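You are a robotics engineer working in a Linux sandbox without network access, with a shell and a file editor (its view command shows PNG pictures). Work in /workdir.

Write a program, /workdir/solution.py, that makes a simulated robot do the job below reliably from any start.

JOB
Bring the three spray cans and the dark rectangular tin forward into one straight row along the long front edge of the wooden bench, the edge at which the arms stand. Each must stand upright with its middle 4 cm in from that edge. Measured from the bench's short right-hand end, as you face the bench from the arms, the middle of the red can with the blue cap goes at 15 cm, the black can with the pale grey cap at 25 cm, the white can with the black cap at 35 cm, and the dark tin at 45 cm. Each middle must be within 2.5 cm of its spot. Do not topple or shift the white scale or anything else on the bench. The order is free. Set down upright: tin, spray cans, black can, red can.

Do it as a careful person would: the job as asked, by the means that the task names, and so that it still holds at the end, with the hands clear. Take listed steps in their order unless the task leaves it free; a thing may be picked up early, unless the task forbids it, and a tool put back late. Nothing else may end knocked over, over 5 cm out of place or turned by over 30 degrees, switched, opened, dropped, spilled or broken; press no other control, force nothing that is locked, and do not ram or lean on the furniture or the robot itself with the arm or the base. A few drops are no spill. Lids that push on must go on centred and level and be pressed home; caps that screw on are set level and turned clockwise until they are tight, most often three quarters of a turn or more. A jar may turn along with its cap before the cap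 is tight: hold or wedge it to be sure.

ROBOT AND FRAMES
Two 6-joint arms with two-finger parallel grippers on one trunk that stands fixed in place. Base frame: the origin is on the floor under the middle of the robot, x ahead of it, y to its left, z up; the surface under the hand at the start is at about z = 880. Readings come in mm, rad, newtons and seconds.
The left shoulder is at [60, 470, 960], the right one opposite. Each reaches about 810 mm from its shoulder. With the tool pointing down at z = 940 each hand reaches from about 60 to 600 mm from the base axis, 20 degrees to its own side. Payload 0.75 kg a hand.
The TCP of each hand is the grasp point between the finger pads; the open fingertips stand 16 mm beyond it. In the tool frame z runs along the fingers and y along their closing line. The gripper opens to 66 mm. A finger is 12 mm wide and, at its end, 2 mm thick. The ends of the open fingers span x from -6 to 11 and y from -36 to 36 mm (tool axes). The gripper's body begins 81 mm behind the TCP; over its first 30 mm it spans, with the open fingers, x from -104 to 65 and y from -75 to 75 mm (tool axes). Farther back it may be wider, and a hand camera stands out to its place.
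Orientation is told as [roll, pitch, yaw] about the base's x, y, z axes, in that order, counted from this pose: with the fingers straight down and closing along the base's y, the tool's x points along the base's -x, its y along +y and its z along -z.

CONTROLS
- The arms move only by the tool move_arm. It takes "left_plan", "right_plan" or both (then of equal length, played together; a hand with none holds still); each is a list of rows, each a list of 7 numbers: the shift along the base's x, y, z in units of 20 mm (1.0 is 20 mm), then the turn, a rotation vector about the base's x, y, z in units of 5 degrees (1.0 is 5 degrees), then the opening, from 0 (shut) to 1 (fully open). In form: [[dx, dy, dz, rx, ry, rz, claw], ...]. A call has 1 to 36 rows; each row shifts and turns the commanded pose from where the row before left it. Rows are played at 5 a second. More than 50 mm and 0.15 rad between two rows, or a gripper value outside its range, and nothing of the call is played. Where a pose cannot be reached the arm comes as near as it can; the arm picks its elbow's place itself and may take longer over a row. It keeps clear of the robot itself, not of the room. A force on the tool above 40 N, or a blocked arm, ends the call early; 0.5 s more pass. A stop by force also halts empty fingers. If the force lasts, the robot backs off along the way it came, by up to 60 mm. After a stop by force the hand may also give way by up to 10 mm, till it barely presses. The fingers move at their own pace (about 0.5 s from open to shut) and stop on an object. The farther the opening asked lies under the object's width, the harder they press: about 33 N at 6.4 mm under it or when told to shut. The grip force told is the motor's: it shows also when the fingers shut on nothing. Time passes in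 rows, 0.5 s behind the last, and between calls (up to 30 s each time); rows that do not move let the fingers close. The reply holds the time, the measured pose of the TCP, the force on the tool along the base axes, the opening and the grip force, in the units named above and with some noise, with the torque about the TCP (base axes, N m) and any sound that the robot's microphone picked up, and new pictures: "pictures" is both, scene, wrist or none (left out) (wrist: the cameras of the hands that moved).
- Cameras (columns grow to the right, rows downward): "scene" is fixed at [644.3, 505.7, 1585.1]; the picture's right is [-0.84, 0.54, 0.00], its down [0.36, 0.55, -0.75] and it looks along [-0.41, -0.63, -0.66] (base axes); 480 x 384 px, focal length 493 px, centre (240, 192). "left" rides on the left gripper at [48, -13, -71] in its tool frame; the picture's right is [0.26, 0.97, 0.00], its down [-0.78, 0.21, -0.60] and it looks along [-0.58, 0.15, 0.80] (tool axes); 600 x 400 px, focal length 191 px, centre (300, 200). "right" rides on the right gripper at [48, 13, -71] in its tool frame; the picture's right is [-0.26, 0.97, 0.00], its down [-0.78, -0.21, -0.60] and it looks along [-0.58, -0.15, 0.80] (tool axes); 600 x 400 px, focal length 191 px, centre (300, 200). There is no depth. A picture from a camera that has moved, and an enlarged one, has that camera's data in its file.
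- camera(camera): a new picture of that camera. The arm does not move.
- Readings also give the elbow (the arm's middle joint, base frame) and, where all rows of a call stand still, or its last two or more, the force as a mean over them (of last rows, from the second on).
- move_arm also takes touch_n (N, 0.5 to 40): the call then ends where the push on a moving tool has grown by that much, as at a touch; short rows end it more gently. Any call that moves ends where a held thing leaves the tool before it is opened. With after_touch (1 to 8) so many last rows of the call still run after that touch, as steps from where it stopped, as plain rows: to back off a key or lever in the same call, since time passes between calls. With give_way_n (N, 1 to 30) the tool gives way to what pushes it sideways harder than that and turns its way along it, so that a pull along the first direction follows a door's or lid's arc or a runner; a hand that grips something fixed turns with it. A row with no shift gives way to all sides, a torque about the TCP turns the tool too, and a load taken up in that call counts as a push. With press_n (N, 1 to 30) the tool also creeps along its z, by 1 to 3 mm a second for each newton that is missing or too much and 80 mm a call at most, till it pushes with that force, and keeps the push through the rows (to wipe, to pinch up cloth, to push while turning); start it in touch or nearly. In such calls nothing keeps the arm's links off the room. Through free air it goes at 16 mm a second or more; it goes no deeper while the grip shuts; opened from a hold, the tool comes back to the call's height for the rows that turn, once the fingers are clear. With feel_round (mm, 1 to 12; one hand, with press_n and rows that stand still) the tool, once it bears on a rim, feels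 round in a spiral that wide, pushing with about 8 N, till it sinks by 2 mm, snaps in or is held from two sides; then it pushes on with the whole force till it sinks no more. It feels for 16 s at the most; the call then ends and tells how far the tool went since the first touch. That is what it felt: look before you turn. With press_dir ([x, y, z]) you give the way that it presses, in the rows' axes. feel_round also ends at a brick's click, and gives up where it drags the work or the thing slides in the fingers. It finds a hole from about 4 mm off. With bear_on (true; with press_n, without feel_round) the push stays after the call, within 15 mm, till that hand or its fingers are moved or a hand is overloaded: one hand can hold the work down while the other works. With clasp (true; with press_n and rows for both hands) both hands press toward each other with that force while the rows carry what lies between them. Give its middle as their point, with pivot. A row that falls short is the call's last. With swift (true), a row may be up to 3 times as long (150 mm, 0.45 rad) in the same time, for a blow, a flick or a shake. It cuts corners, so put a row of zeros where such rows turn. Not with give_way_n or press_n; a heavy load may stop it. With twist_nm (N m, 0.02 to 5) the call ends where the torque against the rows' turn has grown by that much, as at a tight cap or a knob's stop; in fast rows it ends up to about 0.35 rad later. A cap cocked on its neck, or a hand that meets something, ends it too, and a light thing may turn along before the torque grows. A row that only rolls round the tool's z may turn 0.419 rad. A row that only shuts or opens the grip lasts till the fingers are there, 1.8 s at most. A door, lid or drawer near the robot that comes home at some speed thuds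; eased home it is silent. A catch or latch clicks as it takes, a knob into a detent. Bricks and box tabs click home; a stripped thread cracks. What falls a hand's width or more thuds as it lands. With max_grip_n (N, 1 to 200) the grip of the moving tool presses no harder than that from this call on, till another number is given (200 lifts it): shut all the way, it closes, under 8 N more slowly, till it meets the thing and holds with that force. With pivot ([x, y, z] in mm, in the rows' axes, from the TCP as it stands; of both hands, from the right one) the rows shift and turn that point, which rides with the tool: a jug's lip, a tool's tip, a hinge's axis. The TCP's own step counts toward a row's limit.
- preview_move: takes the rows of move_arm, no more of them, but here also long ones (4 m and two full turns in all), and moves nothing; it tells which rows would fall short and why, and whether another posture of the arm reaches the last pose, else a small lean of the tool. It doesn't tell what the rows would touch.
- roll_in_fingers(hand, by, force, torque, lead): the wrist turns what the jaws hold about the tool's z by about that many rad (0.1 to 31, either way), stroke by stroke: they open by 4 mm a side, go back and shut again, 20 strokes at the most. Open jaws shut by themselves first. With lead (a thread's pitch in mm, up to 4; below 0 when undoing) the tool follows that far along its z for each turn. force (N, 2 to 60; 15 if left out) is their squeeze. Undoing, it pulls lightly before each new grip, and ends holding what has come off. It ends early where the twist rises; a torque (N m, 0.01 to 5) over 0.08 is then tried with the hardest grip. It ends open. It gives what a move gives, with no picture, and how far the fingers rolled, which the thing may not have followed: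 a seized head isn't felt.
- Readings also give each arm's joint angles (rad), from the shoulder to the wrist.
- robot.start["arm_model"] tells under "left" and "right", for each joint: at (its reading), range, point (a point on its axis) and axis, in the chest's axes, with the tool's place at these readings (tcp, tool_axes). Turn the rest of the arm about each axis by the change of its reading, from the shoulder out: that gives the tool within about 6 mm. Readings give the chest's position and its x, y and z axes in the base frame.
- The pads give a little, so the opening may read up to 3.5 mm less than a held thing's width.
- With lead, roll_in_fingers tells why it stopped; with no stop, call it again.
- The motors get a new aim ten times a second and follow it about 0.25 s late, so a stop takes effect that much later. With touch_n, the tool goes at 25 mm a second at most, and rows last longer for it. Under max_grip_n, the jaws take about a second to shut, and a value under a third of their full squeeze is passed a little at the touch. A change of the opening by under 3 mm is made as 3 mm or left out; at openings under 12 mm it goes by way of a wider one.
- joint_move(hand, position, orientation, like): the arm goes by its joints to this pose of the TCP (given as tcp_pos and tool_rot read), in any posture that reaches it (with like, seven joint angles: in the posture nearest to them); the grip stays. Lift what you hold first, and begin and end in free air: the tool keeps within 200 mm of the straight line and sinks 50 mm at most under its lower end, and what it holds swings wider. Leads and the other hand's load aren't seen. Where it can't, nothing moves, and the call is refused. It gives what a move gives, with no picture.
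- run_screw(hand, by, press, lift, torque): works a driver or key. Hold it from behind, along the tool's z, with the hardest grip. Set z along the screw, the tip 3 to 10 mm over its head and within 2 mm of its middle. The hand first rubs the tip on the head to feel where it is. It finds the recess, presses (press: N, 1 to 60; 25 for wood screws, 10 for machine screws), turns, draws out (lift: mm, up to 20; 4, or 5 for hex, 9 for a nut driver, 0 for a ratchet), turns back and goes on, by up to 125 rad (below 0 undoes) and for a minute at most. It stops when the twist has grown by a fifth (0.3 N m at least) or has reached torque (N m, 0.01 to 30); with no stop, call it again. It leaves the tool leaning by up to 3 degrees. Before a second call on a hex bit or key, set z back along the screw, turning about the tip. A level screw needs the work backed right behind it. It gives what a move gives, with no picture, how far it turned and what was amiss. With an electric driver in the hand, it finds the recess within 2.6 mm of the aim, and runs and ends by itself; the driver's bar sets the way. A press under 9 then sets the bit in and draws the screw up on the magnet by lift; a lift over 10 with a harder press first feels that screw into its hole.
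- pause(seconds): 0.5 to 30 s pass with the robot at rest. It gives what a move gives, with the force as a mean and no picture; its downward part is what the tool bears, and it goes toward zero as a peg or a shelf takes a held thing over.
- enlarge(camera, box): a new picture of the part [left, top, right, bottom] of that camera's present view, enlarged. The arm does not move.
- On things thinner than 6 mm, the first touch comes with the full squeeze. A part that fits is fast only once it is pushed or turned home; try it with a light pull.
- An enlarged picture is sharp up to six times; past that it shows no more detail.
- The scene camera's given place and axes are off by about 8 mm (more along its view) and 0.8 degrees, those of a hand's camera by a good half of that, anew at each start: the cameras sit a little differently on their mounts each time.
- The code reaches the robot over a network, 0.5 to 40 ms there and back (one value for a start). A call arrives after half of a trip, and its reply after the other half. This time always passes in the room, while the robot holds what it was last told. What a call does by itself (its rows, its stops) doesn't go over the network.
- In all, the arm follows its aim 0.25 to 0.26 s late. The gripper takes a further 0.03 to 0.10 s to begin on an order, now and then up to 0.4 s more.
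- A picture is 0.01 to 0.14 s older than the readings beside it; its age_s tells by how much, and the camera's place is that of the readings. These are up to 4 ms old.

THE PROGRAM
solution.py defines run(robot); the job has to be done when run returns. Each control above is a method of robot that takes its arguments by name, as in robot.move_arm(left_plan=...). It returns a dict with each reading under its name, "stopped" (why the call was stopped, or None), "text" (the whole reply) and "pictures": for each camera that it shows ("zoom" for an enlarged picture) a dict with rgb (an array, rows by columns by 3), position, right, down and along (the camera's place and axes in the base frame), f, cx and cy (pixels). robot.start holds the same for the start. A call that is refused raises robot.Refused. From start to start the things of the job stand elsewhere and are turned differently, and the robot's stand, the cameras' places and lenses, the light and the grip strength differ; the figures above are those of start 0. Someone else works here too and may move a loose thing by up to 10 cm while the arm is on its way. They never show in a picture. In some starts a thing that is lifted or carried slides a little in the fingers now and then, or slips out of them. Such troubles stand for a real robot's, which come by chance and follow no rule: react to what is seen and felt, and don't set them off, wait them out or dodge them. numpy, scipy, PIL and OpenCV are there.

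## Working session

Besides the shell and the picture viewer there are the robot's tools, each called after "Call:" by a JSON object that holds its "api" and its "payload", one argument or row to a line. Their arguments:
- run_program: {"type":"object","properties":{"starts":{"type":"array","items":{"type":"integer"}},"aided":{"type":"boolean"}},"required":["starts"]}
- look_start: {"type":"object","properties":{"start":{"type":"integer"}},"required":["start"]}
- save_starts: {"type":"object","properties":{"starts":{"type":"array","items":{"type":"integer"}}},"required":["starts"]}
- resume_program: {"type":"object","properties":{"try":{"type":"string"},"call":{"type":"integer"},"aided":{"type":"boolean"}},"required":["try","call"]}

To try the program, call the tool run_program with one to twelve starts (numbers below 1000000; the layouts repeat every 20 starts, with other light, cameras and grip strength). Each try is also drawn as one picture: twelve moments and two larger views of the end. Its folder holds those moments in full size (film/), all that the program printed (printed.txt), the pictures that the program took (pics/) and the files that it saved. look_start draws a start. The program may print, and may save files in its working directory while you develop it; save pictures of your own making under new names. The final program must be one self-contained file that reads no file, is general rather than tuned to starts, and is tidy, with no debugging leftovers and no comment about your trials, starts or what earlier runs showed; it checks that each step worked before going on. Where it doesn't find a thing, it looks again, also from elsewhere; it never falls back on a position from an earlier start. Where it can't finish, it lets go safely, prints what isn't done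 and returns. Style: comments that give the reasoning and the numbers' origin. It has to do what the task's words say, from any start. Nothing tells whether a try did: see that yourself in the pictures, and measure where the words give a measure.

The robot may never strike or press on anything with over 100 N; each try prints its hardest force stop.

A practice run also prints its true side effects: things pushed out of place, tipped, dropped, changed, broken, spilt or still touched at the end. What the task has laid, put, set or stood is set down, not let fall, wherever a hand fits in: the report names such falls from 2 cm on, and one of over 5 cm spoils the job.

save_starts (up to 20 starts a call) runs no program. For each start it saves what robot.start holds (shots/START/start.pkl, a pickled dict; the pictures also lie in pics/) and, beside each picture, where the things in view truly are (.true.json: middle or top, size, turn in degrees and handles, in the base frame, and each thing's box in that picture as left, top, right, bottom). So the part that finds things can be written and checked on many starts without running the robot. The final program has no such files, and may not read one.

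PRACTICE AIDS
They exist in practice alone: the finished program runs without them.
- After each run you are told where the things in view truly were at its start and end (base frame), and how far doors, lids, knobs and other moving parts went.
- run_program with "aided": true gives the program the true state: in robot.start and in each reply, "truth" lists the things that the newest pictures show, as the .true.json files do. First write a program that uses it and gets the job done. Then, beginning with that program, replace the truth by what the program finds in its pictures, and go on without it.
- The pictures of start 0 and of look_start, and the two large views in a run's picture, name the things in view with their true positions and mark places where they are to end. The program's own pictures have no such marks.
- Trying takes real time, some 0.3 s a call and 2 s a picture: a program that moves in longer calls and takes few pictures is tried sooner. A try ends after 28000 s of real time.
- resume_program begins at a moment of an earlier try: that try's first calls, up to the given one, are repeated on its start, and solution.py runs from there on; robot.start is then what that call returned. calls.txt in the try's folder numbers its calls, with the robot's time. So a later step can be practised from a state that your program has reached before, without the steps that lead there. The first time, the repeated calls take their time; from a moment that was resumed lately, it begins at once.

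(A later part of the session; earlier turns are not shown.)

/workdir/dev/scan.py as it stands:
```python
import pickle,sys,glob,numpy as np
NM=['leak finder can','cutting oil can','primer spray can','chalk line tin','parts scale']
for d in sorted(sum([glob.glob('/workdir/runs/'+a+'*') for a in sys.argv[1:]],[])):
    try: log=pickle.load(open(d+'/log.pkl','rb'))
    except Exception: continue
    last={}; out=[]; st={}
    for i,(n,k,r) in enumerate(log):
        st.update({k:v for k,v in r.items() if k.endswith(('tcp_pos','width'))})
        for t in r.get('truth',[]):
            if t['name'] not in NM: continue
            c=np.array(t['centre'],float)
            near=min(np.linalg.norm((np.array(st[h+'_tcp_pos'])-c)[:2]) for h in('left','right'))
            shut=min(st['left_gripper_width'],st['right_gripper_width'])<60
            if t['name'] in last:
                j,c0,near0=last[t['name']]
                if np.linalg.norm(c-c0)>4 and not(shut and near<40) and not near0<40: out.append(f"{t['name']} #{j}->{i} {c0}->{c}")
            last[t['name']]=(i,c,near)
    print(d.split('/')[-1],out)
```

Call:
{"api": "run_program", "payload": {
  "starts": [220,304,329,350,372,393,415,436,457,478,5001,73108],
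  "aided": true
}}

```text
start 220: the program ran to its end; ended at 197 s after 182 calls; force stops 0; side effects: none; picture: runs/012_start220/film.png
truly, at the start (base frame, mm): chalk line tin middle [386.0, 230.0, 937.0], turned -94.0 degrees; primer spray can middle [435.0, -127.0, 975.0], turned 173.0 degrees; cutting oil can middle [496.0, -256.0, 970.0], turned -52.0 degrees; leak finder can middle [424.0, -354.0, 965.0], turned -24.0 degrees; scale tare button middle [425.0, -30.0, 919.0], slid to -0.0 (shut 0.0, open 4.0); parts scale middle [500.0, 30.0, 900.0], turned -90.0 degrees; outlet tester middle [624.0, 230.0, 1020.0], turned -90.0 degrees
truly, at the end (base frame, mm): chalk line tin middle [292.0, 51.0, 937.0], turned -96.0 degrees; island north edge top [330.0, 750.0, 880.0], turned 90.0 degrees; primer spray can middle [291.0, -46.0, 975.0], turned 173.0 degrees; cutting oil can middle [289.0, -146.0, 970.0], turned -41.0 degrees; leak finder can middle [288.0, -250.0, 965.0], turned -31.0 degrees; print button middle [458.0, 705.0, 934.0], slid to -0.0 (shut 0.0, open 4.0); label printer plug middle [636.0, 570.0, 1020.0], turned -90.0 degrees; label printer cord middle [565.0, 594.0, 918.0]; ground fault reset button middle [641.0, 342.0, 1025.0], slid to -0.0 (shut 0.0, open 4.0)
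truly, parts that move: scale tare button slides from 0 (shut) to 4 (open) mm: -0 at the start, -0 to -0 on the way, -0 at the end; ground fault reset button slides from 0 (shut) to 4 (open) mm: -0 at the start, -0 to -0 on the way, -0 at the end; ground fault test button slides from 0 (shut) to 4 (open) mm: -0 at the start, -0 to -0 on the way, -0 at the end; fuses drawer slides from 0 (shut) to 270 (open) mm: 0 at the start, 0 to 0 on the way, 0 at the end; test pump lever turns from 0 (shut) to 28 (open) degrees: -0 at the start, -0 to -0 on the way, -0 at the end; print button slides from 0 (shut) to 4 (open) mm: -0 at the start, -0 to -0 on the way, -0 at the end
Planning anew: the red can has slid in the fingers.
Done: the red can stands 1 mm from its spot.
Done: the black can stands 4 mm from its spot.
Done: the white can stands 4 mm from its spot.
Done: the tin stands 3 mm from its spot.

start 304: the program ran to its end; ended at 223 s after 199 calls; force stops 0; side effects: none; picture: runs/012_start304/film.png
truly, at the start (base frame, mm): chalk line tin middle [423.0, 299.0, 937.0], turned -99.0 degrees; island north edge top [380.0, 800.0, 880.0], turned 90.0 degrees; primer spray can middle [456.0, -116.0, 975.0], turned 114.0 degrees; cutting oil can middle [506.0, -207.0, 970.0], turned -115.0 degrees; leak finder can middle [476.0, -289.0, 965.0], turned -73.0 degrees; scale tare button middle [475.0, 20.0, 919.0], slid to -0.0 (shut 0.0, open 4.0); parts scale middle [550.0, 80.0, 900.0], turned -90.0 degrees; outlet tester middle [674.0, 280.0, 1020.0], turned -90.0 degrees
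truly, at the end (base frame, mm): chalk line tin middle [342.0, 99.0, 937.0], turned -84.0 degrees; island north edge top [380.0, 800.0, 880.0], turned 90.0 degrees; primer spray can middle [335.0, 1.0, 975.0], turned 145.0 degrees; cutting oil can middle [342.0, -98.0, 970.0], turned -37.0 degrees; leak finder can middle [342.0, -201.0, 965.0], turned -73.0 degrees
truly, parts that move: scale tare button slides from 0 (shut) to 4 (open) mm: -0 at the start, -0 to -0 on the way, -0 at the end; ground fault reset button slides from 0 (shut) to 4 (open) mm: -0 at the start, -0 to -0 on the way, -0 at the end; fuses drawer slides from 0 (shut) to 270 (open) mm: 0 at the start, 0 to 0 on the way, 0 at the end
Done: the red can stands 3 mm from its spot.
Done: the black can stands 3 mm from its spot.
Done: the white can stands 5 mm from its spot.
Done: the tin stands 2 mm from its spot.

start 329: the program ran to its end; ended at 179 s after 163 calls; force stops 0; side effects: none; picture: runs/012_start329/film.png
truly, at the start (base frame, mm): chalk line tin middle [384.0, 330.0, 937.0], turned 94.0 degrees; primer spray can middle [434.0, -32.0, 975.0], turned 132.0 degrees; cutting oil can middle [495.0, -171.0, 970.0], turned 100.0 degrees; leak finder can middle [443.0, -276.0, 965.0], turned 82.0 degrees; scale tare button middle [425.0, 70.0, 919.0], slid to -0.0 (shut 0.0, open 4.0); parts scale middle [500.0, 130.0, 900.0], turned -90.0 degrees; outlet tester middle [624.0, 330.0, 1020.0], turned -90.0 degrees
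truly, at the end (base frame, mm): chalk line tin middle [291.0, 146.0, 937.0], turned 93.0 degrees; island north edge top [330.0, 850.0, 880.0], turned 90.0 degrees; primer spray can middle [290.0, 51.0, 975.0], turned 132.0 degrees; cutting oil can middle [292.0, -47.0, 970.0], turned 114.0 degrees; leak finder can middle [292.0, -148.0, 965.0], turned 82.0 degrees; ground fault test button middle [641.0, 478.0, 1025.0], slid to -0.0 (shut 0.0, open 4.0); ground fault reset button middle [641.0, 442.0, 1025.0], slid to -0.0 (shut 0.0, open 4.0); outlet tester middle [624.0, 330.0, 1020.0], turned -90.0 degrees
truly, parts that move: scale tare button slides from 0 (shut) to 4 (open) mm: -0 at the start, -0 to -0 on the way, -0 at the end; ground fault reset button slides from 0 (shut) to 4 (open) mm: -0 at the start, -0 to -0 on the way, -0 at the end; ground fault test button slides from 0 (shut) to 4 (open) mm: -0 at the start, -0 to -0 on the way, -0 at the end; fuses drawer slides from 0 (shut) to 270 (open) mm: 0 at the start, 0 to 0 on the way, 0 at the end; test pump lever turns from 0 (shut) to 28 (open) degrees: -0 at the start, -0 to -0 on the way, -0 at the end
Done: the red can stands 2 mm from its spot.
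Done: the black can stands 3 mm from its spot.
Done: the white can stands 1 mm from its spot.
Done: the tin stands 2 mm from its spot.

start 350: the program ran to its end; ended at 171 s after 155 calls; force stops 0; side effects: none; picture: runs/012_start350/film.png
truly, at the start (base frame, mm): chalk line tin middle [404.0, 191.0, 937.0], turned -100.0 degrees; primer spray can middle [412.0, -163.0, 975.0], turned -55.0 degrees; cutting oil can middle [477.0, -252.0, 970.0], turned -5.0 degrees; leak finder can middle [441.0, -381.0, 965.0], turned -112.0 degrees; scale tare button middle [425.0, -30.0, 919.0], slid to -0.0 (shut 0.0, open 4.0); parts scale middle [500.0, 30.0, 900.0], turned -90.0 degrees; outlet tester middle [624.0, 230.0, 1020.0], turned -90.0 degrees
truly, at the end (base frame, mm): chalk line tin middle [290.0, 46.0, 937.0], turned -85.0 degrees; island north edge top [330.0, 750.0, 880.0], turned 90.0 degrees; primer spray can middle [291.0, -48.0, 975.0], turned -55.0 degrees; cutting oil can middle [289.0, -146.0, 970.0], turned -5.0 degrees; leak finder can middle [289.0, -250.0, 965.0], turned -111.0 degrees; print button middle [458.0, 705.0, 934.0], slid to -0.0 (shut 0.0, open 4.0); ground fault test button middle [641.0, 378.0, 1025.0], slid to -0.0 (shut 0.0, open 4.0); ground fault reset button middle [641.0, 342.0, 1025.0], slid to -0.0 (shut 0.0, open 4.0)
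truly, parts that move: scale tare button slides from 0 (shut) to 4 (open) mm: -0 at the start, -0 to -0 on the way, -0 at the end; ground fault reset button slides from 0 (shut) to 4 (open) mm: -0 at the start, -0 to -0 on the way, -0 at the end; ground fault test button slides from 0 (shut) to 4 (open) mm: -0 at the start, -0 to -0 on the way, -0 at the end; fuses drawer slides from 0 (shut) to 270 (open) mm: 0 at the start, 0 to 0 on the way, 0 at the end; label printer lid turns from 0 (shut) to 95 (open) degrees: -0 at the start, -0 to -0 on the way, -0 at the end; test pump lever turns from 0 (shut) to 28 (open) degrees: -0 at the start, -0 to -0 on the way, -0 at the end; print button slides from 0 (shut) to 4 (open) mm: -0 at the start, -0 to -0 on the way, -0 at the end
Done: the red can stands 2 mm from its spot.
Done: the black can stands 4 mm from its spot.
Done: the white can stands 2 mm from its spot.
Done: the tin stands 3 mm from its spot.

start 372: the program ran to its end; ended at 180 s after 157 calls; force stops 0; side effects: none; picture: runs/012_start372/film.png
truly, at the start (base frame, mm): chalk line tin middle [399.0, 216.0, 937.0], turned -11.0 degrees; primer spray can middle [423.0, -113.0, 975.0], turned 92.0 degrees; cutting oil can middle [455.0, -226.0, 970.0], turned 155.0 degrees; leak finder can middle [421.0, -310.0, 965.0], turned 52.0 degrees; scale tare button middle [425.0, -30.0, 919.0], slid to -0.0 (shut 0.0, open 4.0); parts scale middle [500.0, 30.0, 900.0], turned -90.0 degrees; outlet tester middle [624.0, 230.0, 1020.0], turned -90.0 degrees
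truly, at the end (base frame, mm): chalk line tin middle [289.0, 48.0, 937.0], turned -85.0 degrees; island north edge top [330.0, 750.0, 880.0], turned 90.0 degrees; primer spray can middle [291.0, -49.0, 975.0], turned 92.0 degrees; cutting oil can middle [291.0, -149.0, 970.0], turned 154.0 degrees; leak finder can middle [291.0, -249.0, 965.0], turned 52.0 degrees; label printer cord middle [565.0, 594.0, 918.0]; ground fault test button middle [641.0, 378.0, 1025.0], slid to -0.0 (shut 0.0, open 4.0); ground fault reset button middle [641.0, 342.0, 1025.0], slid to -0.0 (shut 0.0, open 4.0)
truly, parts that move: scale tare button slides from 0 (shut) to 4 (open) mm: -0 at the start, -0 to -0 on the way, -0 at the end; ground fault test button slides from 0 (shut) to 4 (open) mm: -0 at the start, -0 to -0 on the way, -0 at the end; ground fault reset button slides from 0 (shut) to 4 (open) mm: -0 at the start, -0 to -0 on the way, -0 at the end; fuses drawer slides from 0 (shut) to 270 (open) mm: 0 at the start, 0 to 0 on the way, 0 at the end; label printer lid turns from 0 (shut) to 95 (open) degrees: -0 at the start, -0 to -0 on the way, -0 at the end; print button slides from 0 (shut) to 4 (open) mm: -0 at the start, -0 to -0 on the way, -0 at the end
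Done: the red can stands 1 mm from its spot.
Done: the black can stands 1 mm from its spot.
Done: the white can stands 2 mm from its spot.
Done: the tin stands 1 mm from its spot.

start 393: the program ran to its end; ended at 188 s after 165 calls; force stops 0; side effects: none; picture: runs/012_start393/film.png
truly, at the start (base frame, mm): chalk line tin middle [370.0, 271.0, 937.0], turned 86.0 degrees; primer spray can middle [426.0, -135.0, 975.0], turned -58.0 degrees; cutting oil can middle [459.0, -224.0, 970.0], turned 23.0 degrees; leak finder can middle [424.0, -322.0, 965.0], turned -126.0 degrees; scale tare button middle [425.0, 20.0, 919.0], slid to -0.0 (shut 0.0, open 4.0); parts scale middle [500.0, 80.0, 900.0], turned -90.0 degrees; outlet tester middle [624.0, 280.0, 1020.0], turned -90.0 degrees
truly, at the end (base frame, mm): chalk line tin middle [291.0, 99.0, 937.0], turned 83.0 degrees; island north edge top [330.0, 800.0, 880.0], turned 90.0 degrees; primer spray can middle [289.0, 2.0, 975.0], turned -28.0 degrees; cutting oil can middle [293.0, -98.0, 970.0], turned 23.0 degrees; leak finder can middle [288.0, -197.0, 965.0], turned -125.0 degrees; ground fault test button middle [641.0, 428.0, 1025.0], slid to -0.0 (shut 0.0, open 4.0); ground fault reset button middle [641.0, 392.0, 1025.0], slid to -0.0 (shut 0.0, open 4.0); print button middle [458.0, 755.0, 934.0], slid to -0.0 (shut 0.0, open 4.0); label printer plug middle [636.0, 620.0, 1020.0], turned -90.0 degrees; outlet tester middle [624.0, 280.0, 1020.0], turned -90.0 degrees; label printer cord middle [565.0, 644.0, 918.0]
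truly, parts that move: scale tare button slides from 0 (shut) to 4 (open) mm: -0 at the start, -0 to -0 on the way, -0 at the end; ground fault test button slides from 0 (shut) to 4 (open) mm: -0 at the start, -0 to -0 on the way, -0 at the end; ground fault reset button slides from 0 (shut) to 4 (open) mm: -0 at the start, -0 to -0 on the way, -0 at the end; print button slides from 0 (shut) to 4 (open) mm: -0 at the start, -0 to -0 on the way, -0 at the end; fuses drawer slides from 0 (shut) to 270 (open) mm: 0 at the start, 0 to 0 on the way, 0 at the end; test pump lever turns from 0 (shut) to 28 (open) degrees: -0 at the start, -0 to -0 on the way, -0 at the end
Done: the red can stands 4 mm from its spot.
Done: the black can stands 5 mm from its spot.
Done: the white can stands 4 mm from its spot.
Done: the tin stands 2 mm from its spot.

start 415: the program ran to its end; ended at 178 s after 152 calls; force stops 0; side effects: none; picture: runs/012_start415/film.png
truly, at the start (base frame, mm): chalk line tin middle [450.0, 222.0, 937.0], turned 14.0 degrees; island north edge top [380.0, 800.0, 880.0], turned 90.0 degrees; primer spray can middle [451.0, -97.0, 975.0], turned -91.0 degrees; cutting oil can middle [514.0, -192.0, 970.0], turned -112.0 degrees; leak finder can middle [480.0, -280.0, 965.0], turned 90.0 degrees; scale tare button middle [475.0, 20.0, 919.0], slid to -0.0 (shut 0.0, open 4.0); parts scale middle [550.0, 80.0, 900.0], turned -90.0 degrees; outlet tester middle [674.0, 280.0, 1020.0], turned -90.0 degrees
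truly, at the end (base frame, mm): chalk line tin middle [338.0, 102.0, 937.0], turned -92.0 degrees; island north edge top [380.0, 800.0, 880.0], turned 90.0 degrees; primer spray can middle [339.0, 3.0, 975.0], turned -76.0 degrees; cutting oil can middle [340.0, -97.0, 970.0], turned -37.0 degrees; leak finder can middle [341.0, -198.0, 965.0], turned 90.0 degrees
truly, parts that move: scale tare button slides from 0 (shut) to 4 (open) mm: -0 at the start, -0 to -0 on the way, -0 at the end; ground fault reset button slides from 0 (shut) to 4 (open) mm: -0 at the start, -0 to -0 on the way, -0 at the end; ground fault test button slides from 0 (shut) to 4 (open) mm: -0 at the start, -0 to -0 on the way, -0 at the end; fuses drawer slides from 0 (shut) to 270 (open) mm: 0 at the start, 0 to 0 on the way, 0 at the end
Done: the red can stands 1 mm from its spot.
Done: the black can stands 2 mm from its spot.
Done: the white can stands 3 mm from its spot.
Done: the tin stands 3 mm from its spot.

start 436: the program ran to its end; ended at 177 s after 159 calls; force stops 0; side effects: none; picture: runs/012_start436/film.png
truly, at the start (base frame, mm): chalk line tin middle [383.0, 264.0, 937.0], turned 7.0 degrees; primer spray can middle [425.0, -75.0, 975.0], turned 71.0 degrees; cutting oil can middle [474.0, -201.0, 970.0], turned 25.0 degrees; leak finder can middle [409.0, -292.0, 965.0], turned 80.0 degrees; scale tare button middle [425.0, 20.0, 919.0], slid to -0.0 (shut 0.0, open 4.0); parts scale middle [500.0, 80.0, 900.0], turned -90.0 degrees; outlet tester middle [624.0, 280.0, 1020.0], turned -90.0 degrees
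truly, at the end (base frame, mm): chalk line tin middle [289.0, 98.0, 937.0], turned -84.0 degrees; island north edge top [330.0, 800.0, 880.0], turned 90.0 degrees; primer spray can middle [290.0, 0.0, 975.0], turned 71.0 degrees; cutting oil can middle [291.0, -99.0, 970.0], turned 25.0 degrees; leak finder can middle [292.0, -198.0, 965.0], turned 79.0 degrees; ground fault test button middle [641.0, 428.0, 1025.0], slid to -0.0 (shut 0.0, open 4.0); ground fault reset button middle [641.0, 392.0, 1025.0], slid to -0.0 (shut 0.0, open 4.0); print button middle [458.0, 755.0, 934.0], slid to -0.0 (shut 0.0, open 4.0); label printer plug middle [636.0, 620.0, 1020.0], turned -90.0 degrees; outlet tester middle [624.0, 280.0, 1020.0], turned -90.0 degrees
truly, parts that move: scale tare button slides from 0 (shut) to 4 (open) mm: -0 at the start, -0 to -0 on the way, -0 at the end; ground fault reset button slides from 0 (shut) to 4 (open) mm: -0 at the start, -0 to -0 on the way, -0 at the end; ground fault test button slides from 0 (shut) to 4 (open) mm: -0 at the start, -0 to -0 on the way, -0 at the end; fuses drawer slides from 0 (shut) to 270 (open) mm: 0 at the start, 0 to 0 on the way, 0 at the end; print button slides from 0 (shut) to 4 (open) mm: -0 at the start, -0 to -0 on the way, -0 at the end; test pump lever turns from 0 (shut) to 28 (open) degrees: -0 at the start, -0 to -0 on the way, -0 at the end
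Done: the red can stands 2 mm from its spot.
Done: the black can stands 2 mm from its spot.
Done: the white can stands 2 mm from its spot.
Done: the tin stands 3 mm from its spot.

start 457: the program ran to its end; ended at 176 s after 159 calls; force stops 0; side effects: none; picture: runs/012_start457/film.png
truly, at the start (base frame, mm): chalk line tin middle [380.0, 191.0, 937.0], turned 103.0 degrees; primer spray can middle [410.0, -207.0, 975.0], turned -85.0 degrees; cutting oil can middle [490.0, -230.0, 970.0], turned 90.0 degrees; leak finder can middle [415.0, -371.0, 965.0], turned 79.0 degrees; scale tare button middle [425.0, -30.0, 919.0], slid to -0.0 (shut 0.0, open 4.0); parts scale middle [500.0, 30.0, 900.0], turned -90.0 degrees; outlet tester middle [624.0, 230.0, 1020.0], turned -90.0 degrees
truly, at the end (base frame, mm): chalk line tin middle [289.0, 49.0, 937.0], turned 87.0 degrees; island north edge top [330.0, 750.0, 880.0], turned 90.0 degrees; primer spray can middle [289.0, -50.0, 975.0], turned -85.0 degrees; cutting oil can middle [289.0, -147.0, 970.0], turned 90.0 degrees; leak finder can middle [290.0, -249.0, 965.0], turned 79.0 degrees; ground fault test button middle [641.0, 378.0, 1025.0], slid to -0.0 (shut 0.0, open 4.0); ground fault reset button middle [641.0, 342.0, 1025.0], slid to -0.0 (shut 0.0, open 4.0)
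truly, parts that move: scale tare button slides from 0 (shut) to 4 (open) mm: -0 at the start, -0 to -0 on the way, -0 at the end; ground fault reset button slides from 0 (shut) to 4 (open) mm: -0 at the start, -0 to -0 on the way, -0 at the end; ground fault test button slides from 0 (shut) to 4 (open) mm: -0 at the start, -0 to -0 on the way, -0 at the end; fuses drawer slides from 0 (shut) to 270 (open) mm: 0 at the start, 0 to 0 on the way, 0 at the end; test pump lever turns from 0 (shut) to 28 (open) degrees: -0 at the start, -0 to -0 on the way, -0 at the end
Done: the red can stands 1 mm from its spot.
Done: the black can stands 3 mm from its spot.
Done: the white can stands 1 mm from its spot.
Done: the tin stands 1 mm from its spot.

start 478: the program ran to its end; ended at 181 s after 163 calls; force stops 0; side effects: none; picture: runs/012_start478/film.png
truly, at the start (base frame, mm): chalk line tin middle [395.0, 216.0, 937.0], turned -1.0 degrees; primer spray can middle [409.0, -130.0, 975.0], turned 83.0 degrees; cutting oil can middle [498.0, -257.0, 970.0], turned -100.0 degrees; leak finder can middle [423.0, -315.0, 965.0], turned -171.0 degrees; scale tare button middle [425.0, 20.0, 919.0], slid to -0.0 (shut 0.0, open 4.0); parts scale middle [500.0, 80.0, 900.0], turned -90.0 degrees; outlet tester middle [624.0, 280.0, 1020.0], turned -90.0 degrees
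truly, at the end (base frame, mm): chalk line tin middle [290.0, 98.0, 937.0], turned -91.0 degrees; island north edge top [330.0, 800.0, 880.0], turned 90.0 degrees; primer spray can middle [291.0, 2.0, 975.0], turned 83.0 degrees; cutting oil can middle [291.0, -101.0, 970.0], turned -85.0 degrees; leak finder can middle [292.0, -200.0, 965.0], turned -171.0 degrees; ground fault test button middle [641.0, 428.0, 1025.0], slid to -0.0 (shut 0.0, open 4.0); ground fault reset button middle [641.0, 392.0, 1025.0], slid to -0.0 (shut 0.0, open 4.0); print button middle [458.0, 755.0, 934.0], slid to -0.0 (shut 0.0, open 4.0); label printer plug middle [636.0, 620.0, 1020.0], turned -90.0 degrees; outlet tester middle [624.0, 280.0, 1020.0], turned -90.0 degrees; label printer cord middle [565.0, 644.0, 918.0]
truly, parts that move: scale tare button slides from 0 (shut) to 4 (open) mm: -0 at the start, -0 to -0 on the way, -0 at the end; ground fault reset button slides from 0 (shut) to 4 (open) mm: -0 at the start, -0 to -0 on the way, -0 at the end; ground fault test button slides from 0 (shut) to 4 (open) mm: -0 at the start, -0 to -0 on the way, -0 at the end; fuses drawer slides from 0 (shut) to 270 (open) mm: 0 at the start, 0 to 0 on the way, 0 at the end; test pump lever turns from 0 (shut) to 28 (open) degrees: -0 at the start, -0 to -0 on the way, -0 at the end; print button slides from 0 (shut) to 4 (open) mm: -0 at the start, -0 to -0 on the way, -0 at the end
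Planning anew: the red can is not where it was.
Done: the red can stands 1 mm from its spot.
Done: the black can stands 1 mm from its spot.
Done: the white can stands 3 mm from its spot.
Done: the tin stands 1 mm from its spot.

start 5001: the program ran to its end; ended at 179 s after 161 calls; force stops 0; side effects: none; picture: runs/012_start5001/film.png
truly, at the start (base frame, mm): chalk line tin middle [381.0, 250.0, 937.0], turned -100.0 degrees; primer spray can middle [440.0, -72.0, 975.0], turned -134.0 degrees; cutting oil can middle [487.0, -198.0, 970.0], turned -119.0 degrees; leak finder can middle [411.0, -254.0, 965.0], turned 12.0 degrees; scale tare button middle [425.0, 20.0, 919.0], slid to -0.0 (shut 0.0, open 4.0); parts scale middle [500.0, 80.0, 900.0], turned -90.0 degrees; outlet tester middle [624.0, 280.0, 1020.0], turned -90.0 degrees
truly, at the end (base frame, mm): chalk line tin middle [292.0, 99.0, 937.0], turned -84.0 degrees; island north edge top [330.0, 800.0, 880.0], turned 90.0 degrees; primer spray can middle [291.0, 2.0, 975.0], turned -135.0 degrees; cutting oil can middle [292.0, -98.0, 970.0], turned -103.0 degrees; leak finder can middle [291.0, -197.0, 965.0], turned 13.0 degrees; ground fault test button middle [641.0, 428.0, 1025.0], slid to -0.0 (shut 0.0, open 4.0); ground fault reset button middle [641.0, 392.0, 1025.0], slid to -0.0 (shut 0.0, open 4.0); print button middle [458.0, 755.0, 934.0], slid to -0.0 (shut 0.0, open 4.0); outlet tester middle [624.0, 280.0, 1020.0], turned -90.0 degrees
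truly, parts that move: scale tare button slides from 0 (shut) to 4 (open) mm: -0 at the start, -0 to -0 on the way, -0 at the end; ground fault reset button slides from 0 (shut) to 4 (open) mm: -0 at the start, -0 to -0 on the way, -0 at the end; ground fault test button slides from 0 (shut) to 4 (open) mm: -0 at the start, -0 to -0 on the way, -0 at the end; fuses drawer slides from 0 (shut) to 270 (open) mm: 0 at the start, 0 to 0 on the way, 0 at the end; print button slides from 0 (shut) to 4 (open) mm: -0 at the start, -0 to -0 on the way, -0 at the end; test pump lever turns from 0 (shut) to 28 (open) degrees: -0 at the start, -0 to -0 on the way, -0 at the end
Done: the red can stands 1 mm from its spot.
Done: the black can stands 2 mm from its spot.
Done: the white can stands 1 mm from its spot.
Done: the tin stands 1 mm from its spot.

start 73108: the program ran to its end; ended at 177 s after 163 calls; force stops 0; side effects: none; picture: runs/012_start73108/film.png
truly, at the start (base frame, mm): chalk line tin middle [375.0, 275.0, 937.0], turned -86.0 degrees; primer spray can middle [405.0, -83.0, 975.0], turned 147.0 degrees; cutting oil can middle [490.0, -180.0, 970.0], turned 90.0 degrees; leak finder can middle [429.0, -202.0, 965.0], turned -96.0 degrees; scale tare button middle [425.0, 20.0, 919.0], slid to -0.0 (shut 0.0, open 4.0); parts scale middle [500.0, 80.0, 900.0], turned -90.0 degrees; outlet tester middle [624.0, 280.0, 1020.0], turned -90.0 degrees
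truly, at the end (base frame, mm): chalk line tin middle [293.0, 101.0, 937.0], turned -86.0 degrees; island north edge top [330.0, 800.0, 880.0], turned 90.0 degrees; primer spray can middle [286.0, 4.0, 975.0], turned 148.0 degrees; cutting oil can middle [289.0, -97.0, 970.0], turned 90.0 degrees; leak finder can middle [290.0, -195.0, 965.0], turned -97.0 degrees; ground fault test button middle [641.0, 428.0, 1025.0], slid to -0.0 (shut 0.0, open 4.0); ground fault reset button middle [641.0, 392.0, 1025.0], slid to -0.0 (shut 0.0, open 4.0); label printer plug middle [636.0, 620.0, 1020.0], turned -90.0 degrees; outlet tester middle [624.0, 280.0, 1020.0], turned -90.0 degrees; label printer cord middle [565.0, 644.0, 918.0]
truly, parts that move: scale tare button slides from 0 (shut) to 4 (open) mm: -0 at the start, -0 to -0 on the way, -0 at the end; ground fault reset button slides from 0 (shut) to 4 (open) mm: -0 at the start, -0 to -0 on the way, -0 at the end; ground fault test button slides from 0 (shut) to 4 (open) mm: -0 at the start, -0 to -0 on the way, -0 at the end; fuses drawer slides from 0 (shut) to 270 (open) mm: 0 at the start, 0 to 0 on the way, 0 at the end; test pump lever turns from 0 (shut) to 28 (open) degrees: -0 at the start, -0 to -0 on the way, -0 at the end
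Done: the red can stands 3 mm from its spot.
Done: the black can stands 2 mm from its spot.
Done: the white can stands 5 mm from its spot.
Done: the tin stands 2 mm from its spot.
```

```bash
cd /workdir; python3 dev/scan.py 012 | grep -v "\[\]"; grep -v "^   #" runs/012_start478/dbg.txt | cut -c1-200 | grep -B5 -A3 "Planning anew"; echo; grep  "PLAN\|HELD" runs/012_start304/dbg.txt | cut -c1-200; grep -h "HELD" runs/012_*/dbg.txt
```

```text
 LOOK#143 2v b0.82 red 0.00[-1,-4,0] bla 0.78[-3,1,-4]L1/2z26/30 whi 0.67[-1,-4,0] tin 0.70[-2,-1,0] sca 0.86[1,0,1] [-2,2,4,0,1,-1] 0.6s
 LOOK#145 1v b0.81 red 0.09[-1,-4,0] bla 0.78[-1,1,-3]L0/1z21/24 whi 0.73[-1,-4,0] tin 0.00[-2,-1,0] sca 0.00[1,0,1] [0,0,1,0,0,0] 0.4s
 LOOK#148 2v b0.77 red? 0.65 bla 0.70[0,1,-2]L0/2z21/23 whi 0.73[-1,-3,0] tin 0.70[-2,0,0] sca 0.87[1,0,1] [1,-1,0,0,0,0] 1.0s
 LOOK#151 1v b0.54 red? 0.07 bla 0.69[-1,2,-1]L2/2 whi 0.63[-1,-1,0] tin 0.00[-2,0,0] sca 0.21[1,0,1] [-1,0,1,1,-1,0] 0.5s
 LOOK#155 2v b0.86 red 0.75[-1,-3,0] bla 0.76[-1,-3,0] whi 0.74[-1,-2,0] tin 0.70[-2,0,0] sca 0.86[1,0,1] [0,-3,2,1,0,0] 0.9s
>>> Planning anew: the red can is not where it was.
 LOOK#160 3v b0.87 red 0.75[0,-4,0] bla 0.71[-1,-3,0] whi 0.80[0,-2,0] tin 0.70[-2,-1,0] sca 0.87[1,0,1] [0,-1,3,1,0,0] [-1,0,-2,1,3,-2] 0.8s
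 LOOK#163 1v b0.85 red 0.76[-1,-4,0] bla 0.74[-1,-4,0] whi 0.73[-1,-2,0] tin 0.67[-2,0,0] sca 0.86[1,0,1] 0.1s
>>> Done: the red can stands 1 mm from its spot.

PLAN tin left cost 2.2 tilt 25 az -100->-85 way [[426, 302], [373, 193], [373, 163], [343, 103]] bench [ 302.4 -347.2  880. ]
PLAN white can right cost 1.3 tilt 25 az 15->45 way [[460, -114], [343, 3]] bench [ 302.4 -347.1  880. ]
PLAN black can right cost 3.8 tilt 36 az -30->45 way [[509, -206], [453, -157], [343, -97]] bench [ 302.4 -347.1  880. ]
PLAN black can right cost 0.2 tilt 25 az 60->60 way [[327, -92], [343, -97]] bench [ 302.5 -347.1  879.9]
PLAN red can right cost 0.6 tilt 25 az 45->45 way [[478, -288], [463, -267], [343, -197]] bench [ 302.5 -347.1  879.9]
     HELD True moved [9,0,15] 0deg
     HELD True moved [5,1,9] 1deg
     HELD True moved [1,0,4] 1deg
     HELD True moved [5,0,8] 1deg
```

```bash
cd /workdir; awk '/PLAN black/{c=1;print;next} /PLAN/{c=0} c' runs/012_start304/dbg.txt | sed -e 's/red [^ ]* //' -e 's/tin [^ ]* //' | cut -c1-160 | sed -n 14,40p; cd dev; python3 relook.py 012_start478:148 012_start478:145 012_start478:143:0
```

```text
 LOOK#100 1v b0.00 bla 0.79[3,2,0] whi 0.00[2,1,0] sca 0.00[3,2,1] [0,0,0,0,0,0] 0.2s
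   #101 t118.8 r n3 d[2,2,-8] at[509,-202,1041] F[-13,-14,-6] w65.9  
 LOOK#102 1v b0.00 bla 0.78[3,2,0] whi 0.00[2,1,0] sca 0.00[3,2,1] [0,0,0,0,0,0] 0.2s
   #103 t120.3 r n3 d[0,0,0] at[509,-202,1041] F[-4,-2,1] w50.7  
 LOOK#104 1v b0.00 bla 0.71[2,3,0]L0/1 whi 0.00[2,1,0] sca 0.00[3,2,1] [0,1,0,0,0,0] 0.2s
   #105 t121.9 r n4 d[0,0,20] at[509,-202,1055] F[-13,-13,-10] w50.7  
   #106 t123.0 r n3 d[0,0,6] at[509,-202,1061] F[-14,-14,-10] w50.7  
 LOOK#108 2v b0.70 bla 0.78[2,2,-1]z20/21 whi 0.70[2,1,0] sca 0.50[3,2,1] [0,0,0,0,0,0] 0.5s
   #109 t126.1 r n10 d[-29,26,0] at[484,-174,1046] F[15,16,1] w50.7  
 LOOK#110 1v b0.00 bla 0.68[3,3,-1]L1/0z5/6 whi 0.00[2,1,0] sca 0.66[3,2,1] [0,0,1,1,0,0] 0.3s
   #111 t129.0 r n10 d[-35,25,15] at[450,-148,1062] F[13,16,2] w50.7  
 LOOK#113 2v b0.74 bla 0.76[2,2,-1]L1/1z22/23 whi 0.68[2,1,0] sca 0.72[3,2,1] [0,0,1,1,0,0] 0.5s
   #114 t132.1 r n10 d[-36,20,-2] at[412,-130,1062] F[10,16,0] w50.7  
 LOOK#115 1v b0.00 bla 0.74[3,2,-1]L1/2z23/24 whi 0.00[2,1,0] sca 0.63[3,2,1] [0,-1,1,1,0,0] 0.4s
   #116 t135.0 r n10 d[-35,22,-3] at[378,-108,1059] F[10,15,1] w50.7  
 LOOK#118 2v b0.75 bla 0.67[2,2,-1]L1/1z22/23 whi 0.79[2,1,0] sca 0.56[3,2,1] [0,1,1,1,-1,0] 0.6s
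   #119 t138.2 r n10 d[-37,20,-2] at[341,-88,1058] F[10,15,2] w50.7  
 LOOK#120 1v b0.00 bla 0.55[12,1,-1]L3/1z22/23 whi 0.29[3,-1,0] sca 0.00[3,2,1] [7,1,1,0,-3,1] 0.7s
   #121 t140.2 r n4 d[-6,-1,-2] at[332,-90,1054] F[2,4,-8] w50.7  
   #122 t141.8 r n5 d[2,1,-15] at[334,-89,1050] F[4,7,2] w50.7  
   #123 t143.9 r n8 d[0,0,0] at[334,-88,1036] F[4,9,10] w50.7 {'press_n': 4, 'press_dir': [0, 0, -1]} 
 LOOK#124 1v b0.00 bla 0.40[3,2,-2]L3/4 whi 0.59[2,0,0] sca 0.00[3,2,1] [-6,0,0,0,3,-1] 0.4s
   #125 t145.7 r n3 d[0,0,0] at[334,-89,1033] F[2,4,5] w65.5  
   #126 t148.2 r n10 d[-40,-44,78] at[296,-134,1098] F[1,3,-9] w65.5  
 LOOK#128 2v b0.80 bla 0.65[3,1,0] whi 0.72[3,2,0] sca 0.54[3,2,1] [-2,1,1,0,0,1] 0.5s
PLAN black can right cost 0.2 tilt 25 az 60->60 way [[327, -92], [343, -97]] bench [ 302.5 -347.1  879.9]
   #129 t151.2 r n6 d[10,11,23] at[302,-125,1134] F[-8,-10,-10] w65.5  
012_start478:148 {'red can': (False, False, [(0.16, 77, True), (0.91, 35, True)]), 'black can': (True, True, [(0.78, 100, True), (0.6, 40, True)]), 'white can': (True, True, [(0.87, 47, False), (0.87, 63, True)]), 'tin': (True, True, [(0.0, 0, False), (0.97, 31, True)]), 'scale': (True, True, [(0.0, 3, False), (1.0, 78, True)])}
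012_start478:145 {'red can': (True, False, [(0.13, 31, False)]), 'black can': (True, True, [(0.87, 100, True)]), 'white can': (True, True, [(0.81, 102, True)]), 'tin': (True, False, [(0.0, 0, False)]), 'scale': (True, False, [(0.0, 9, False)])}
012_start478:143:0 {'red can': (True, False, [(0.0, 0, False), (0.0, 0, False)]), 'black can': (True, True, [(0.87, 100, True), (0.51, 39, True)]), 'white can': (True, True, [(0.51, 129, True), (0.81, 63, True)]), 'tin': (True, True, [(0.0, 0, False), (0.97, 31, True)]), 'scale': (True, True, [(0.0, 6, False), (0.99, 78, True)])}
```

View /workdir/pics/replay.png

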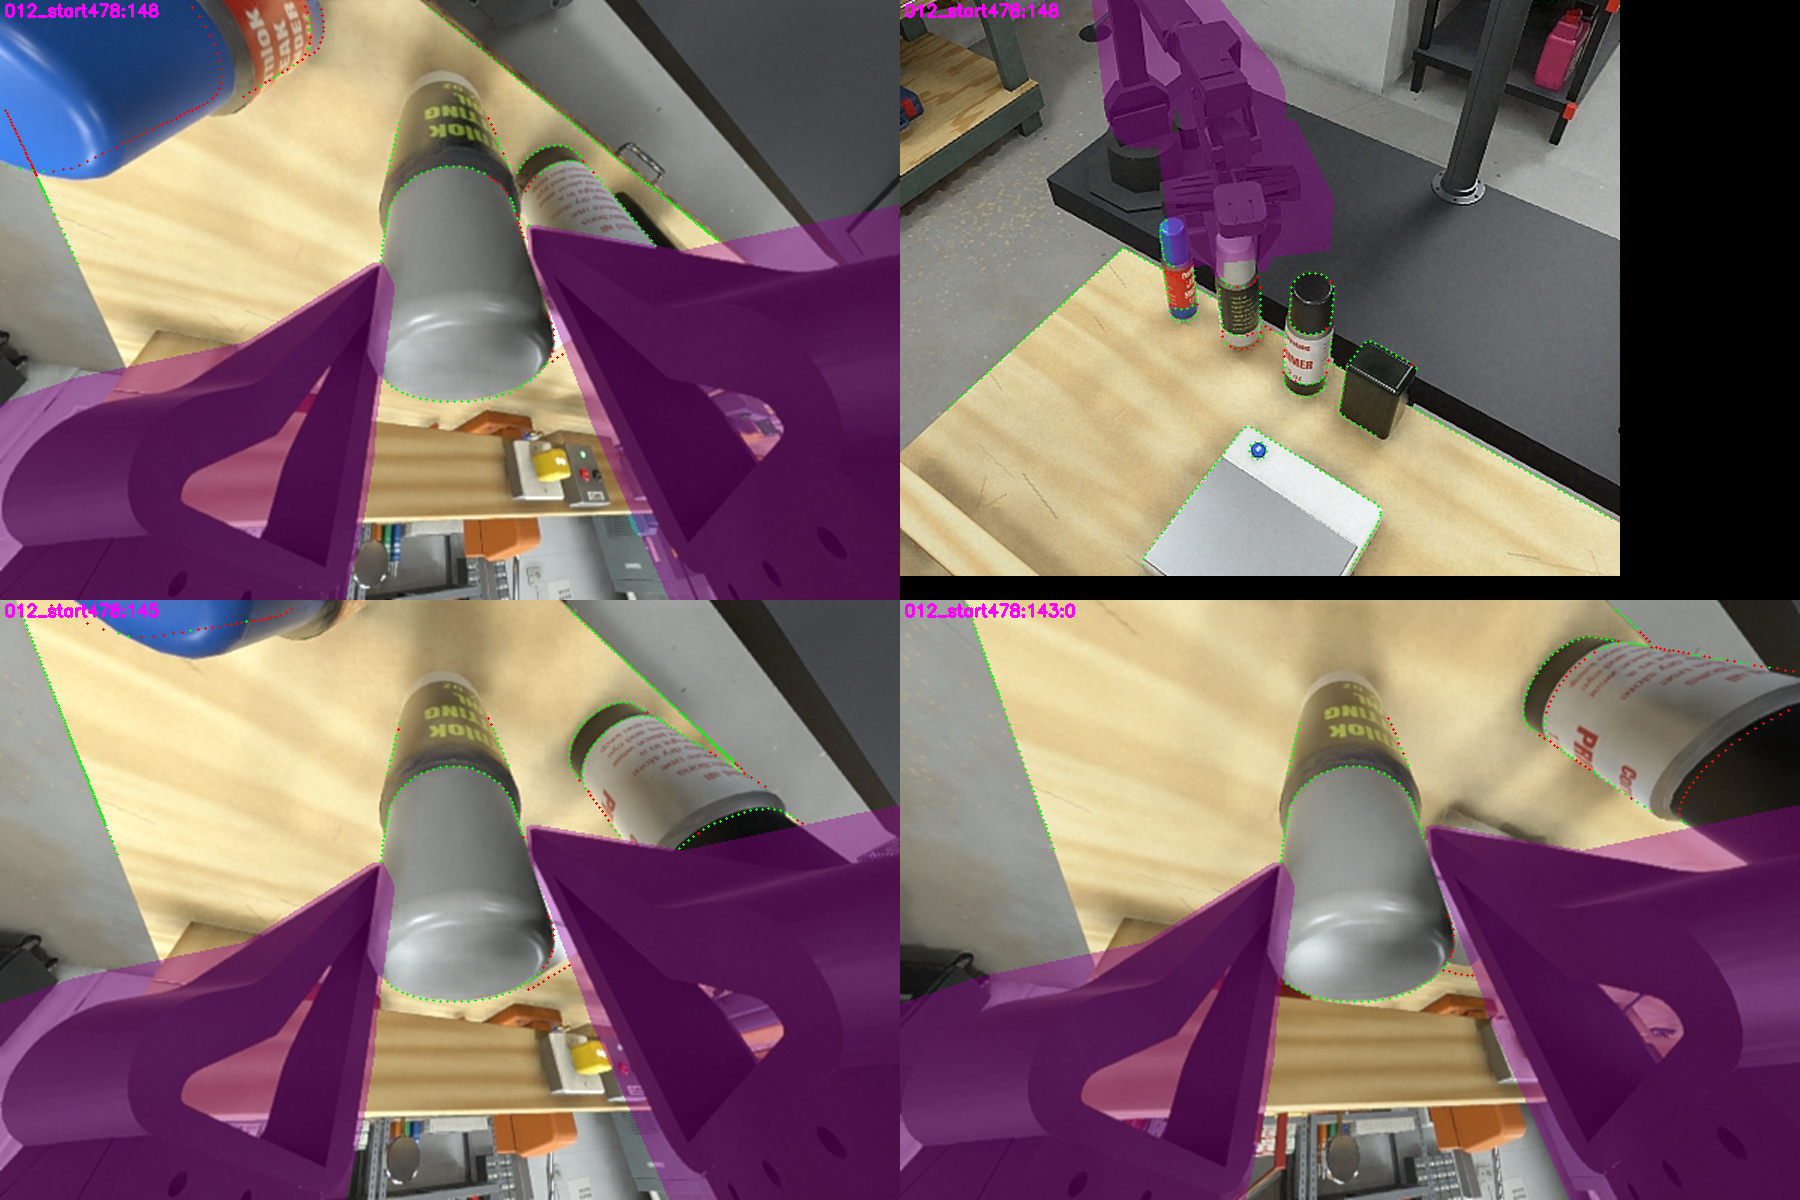

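```bash
cd /workdir; grep -v "^   #" runs/012_start478/dbg.txt | cut -c1-200 | grep -B9 "LOOK#143" | sed -e 's/red [^ ]* //' -e 's/tin [^ ]* //'; cd dev; python3 relook.py 012_start304:120 012_start304:124 012_start478:140 012_start478:138:0 >/dev/null
```

```text
 LOOK#122 1v b0.00 bla 0.82[3,-4,0] whi 0.00[-1,-2,0] sca 0.33[1,0,1] [0,-1,0,0,0,0] 0.2s
 LOOK#124 1v b0.00 bla 0.83[3,-4,0] whi 0.00[-1,-2,0] sca 0.22[1,0,1] [0,0,-1,0,0,0] 0.2s
 LOOK#126 1v b0.00 bla 0.80[3,-5,0] whi 0.00[-1,-2,0] sca 0.14[1,0,1] [0,0,0,0,0,0] 0.2s
 LOOK#128 1v b0.00 bla 0.86[3,-4,0] whi 0.00[-1,-2,0] sca 0.13[1,0,1] [0,1,0,0,0,0] 0.2s
 LOOK#130 1v b0.00 bla 0.77[3,-4,0] whi 0.00[-1,-2,0] sca 0.13[1,0,1] [0,0,0,0,0,0] 0.2s
 LOOK#133 2v b0.81 bla 0.79[4,-2,-8]L3/0z9/17 whi 0.75[-1,-2,0] sca 0.87[1,0,1] [0,5,-8,-3,-1,1] 0.5s
 LOOK#135 1v b0.00 bla 0.77[3,-1,-10]L2/3z3/13 whi 0.00[-1,-2,0] sca 0.38[1,0,1] [-1,0,-1,0,0,0] 0.3s
 LOOK#138 2v b0.80 bla 0.75[1,-1,-9]L0/2z21/30 whi 0.76[0,-2,0] sca 0.86[1,0,1] [-1,0,0,0,0,0] 0.5s
 LOOK#140 1v b0.00 bla 0.77[0,-2,-8]L0/2z21/29 whi 0.31[0,-2,0] sca 0.40[1,0,1] [-1,0,0,0,0,0] 0.6s
 LOOK#143 2v b0.82 bla 0.78[-3,1,-4]L1/2z26/30 whi 0.67[-1,-4,0] sca 0.86[1,0,1] [-2,2,4,0,1,-1] 0.6s
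```

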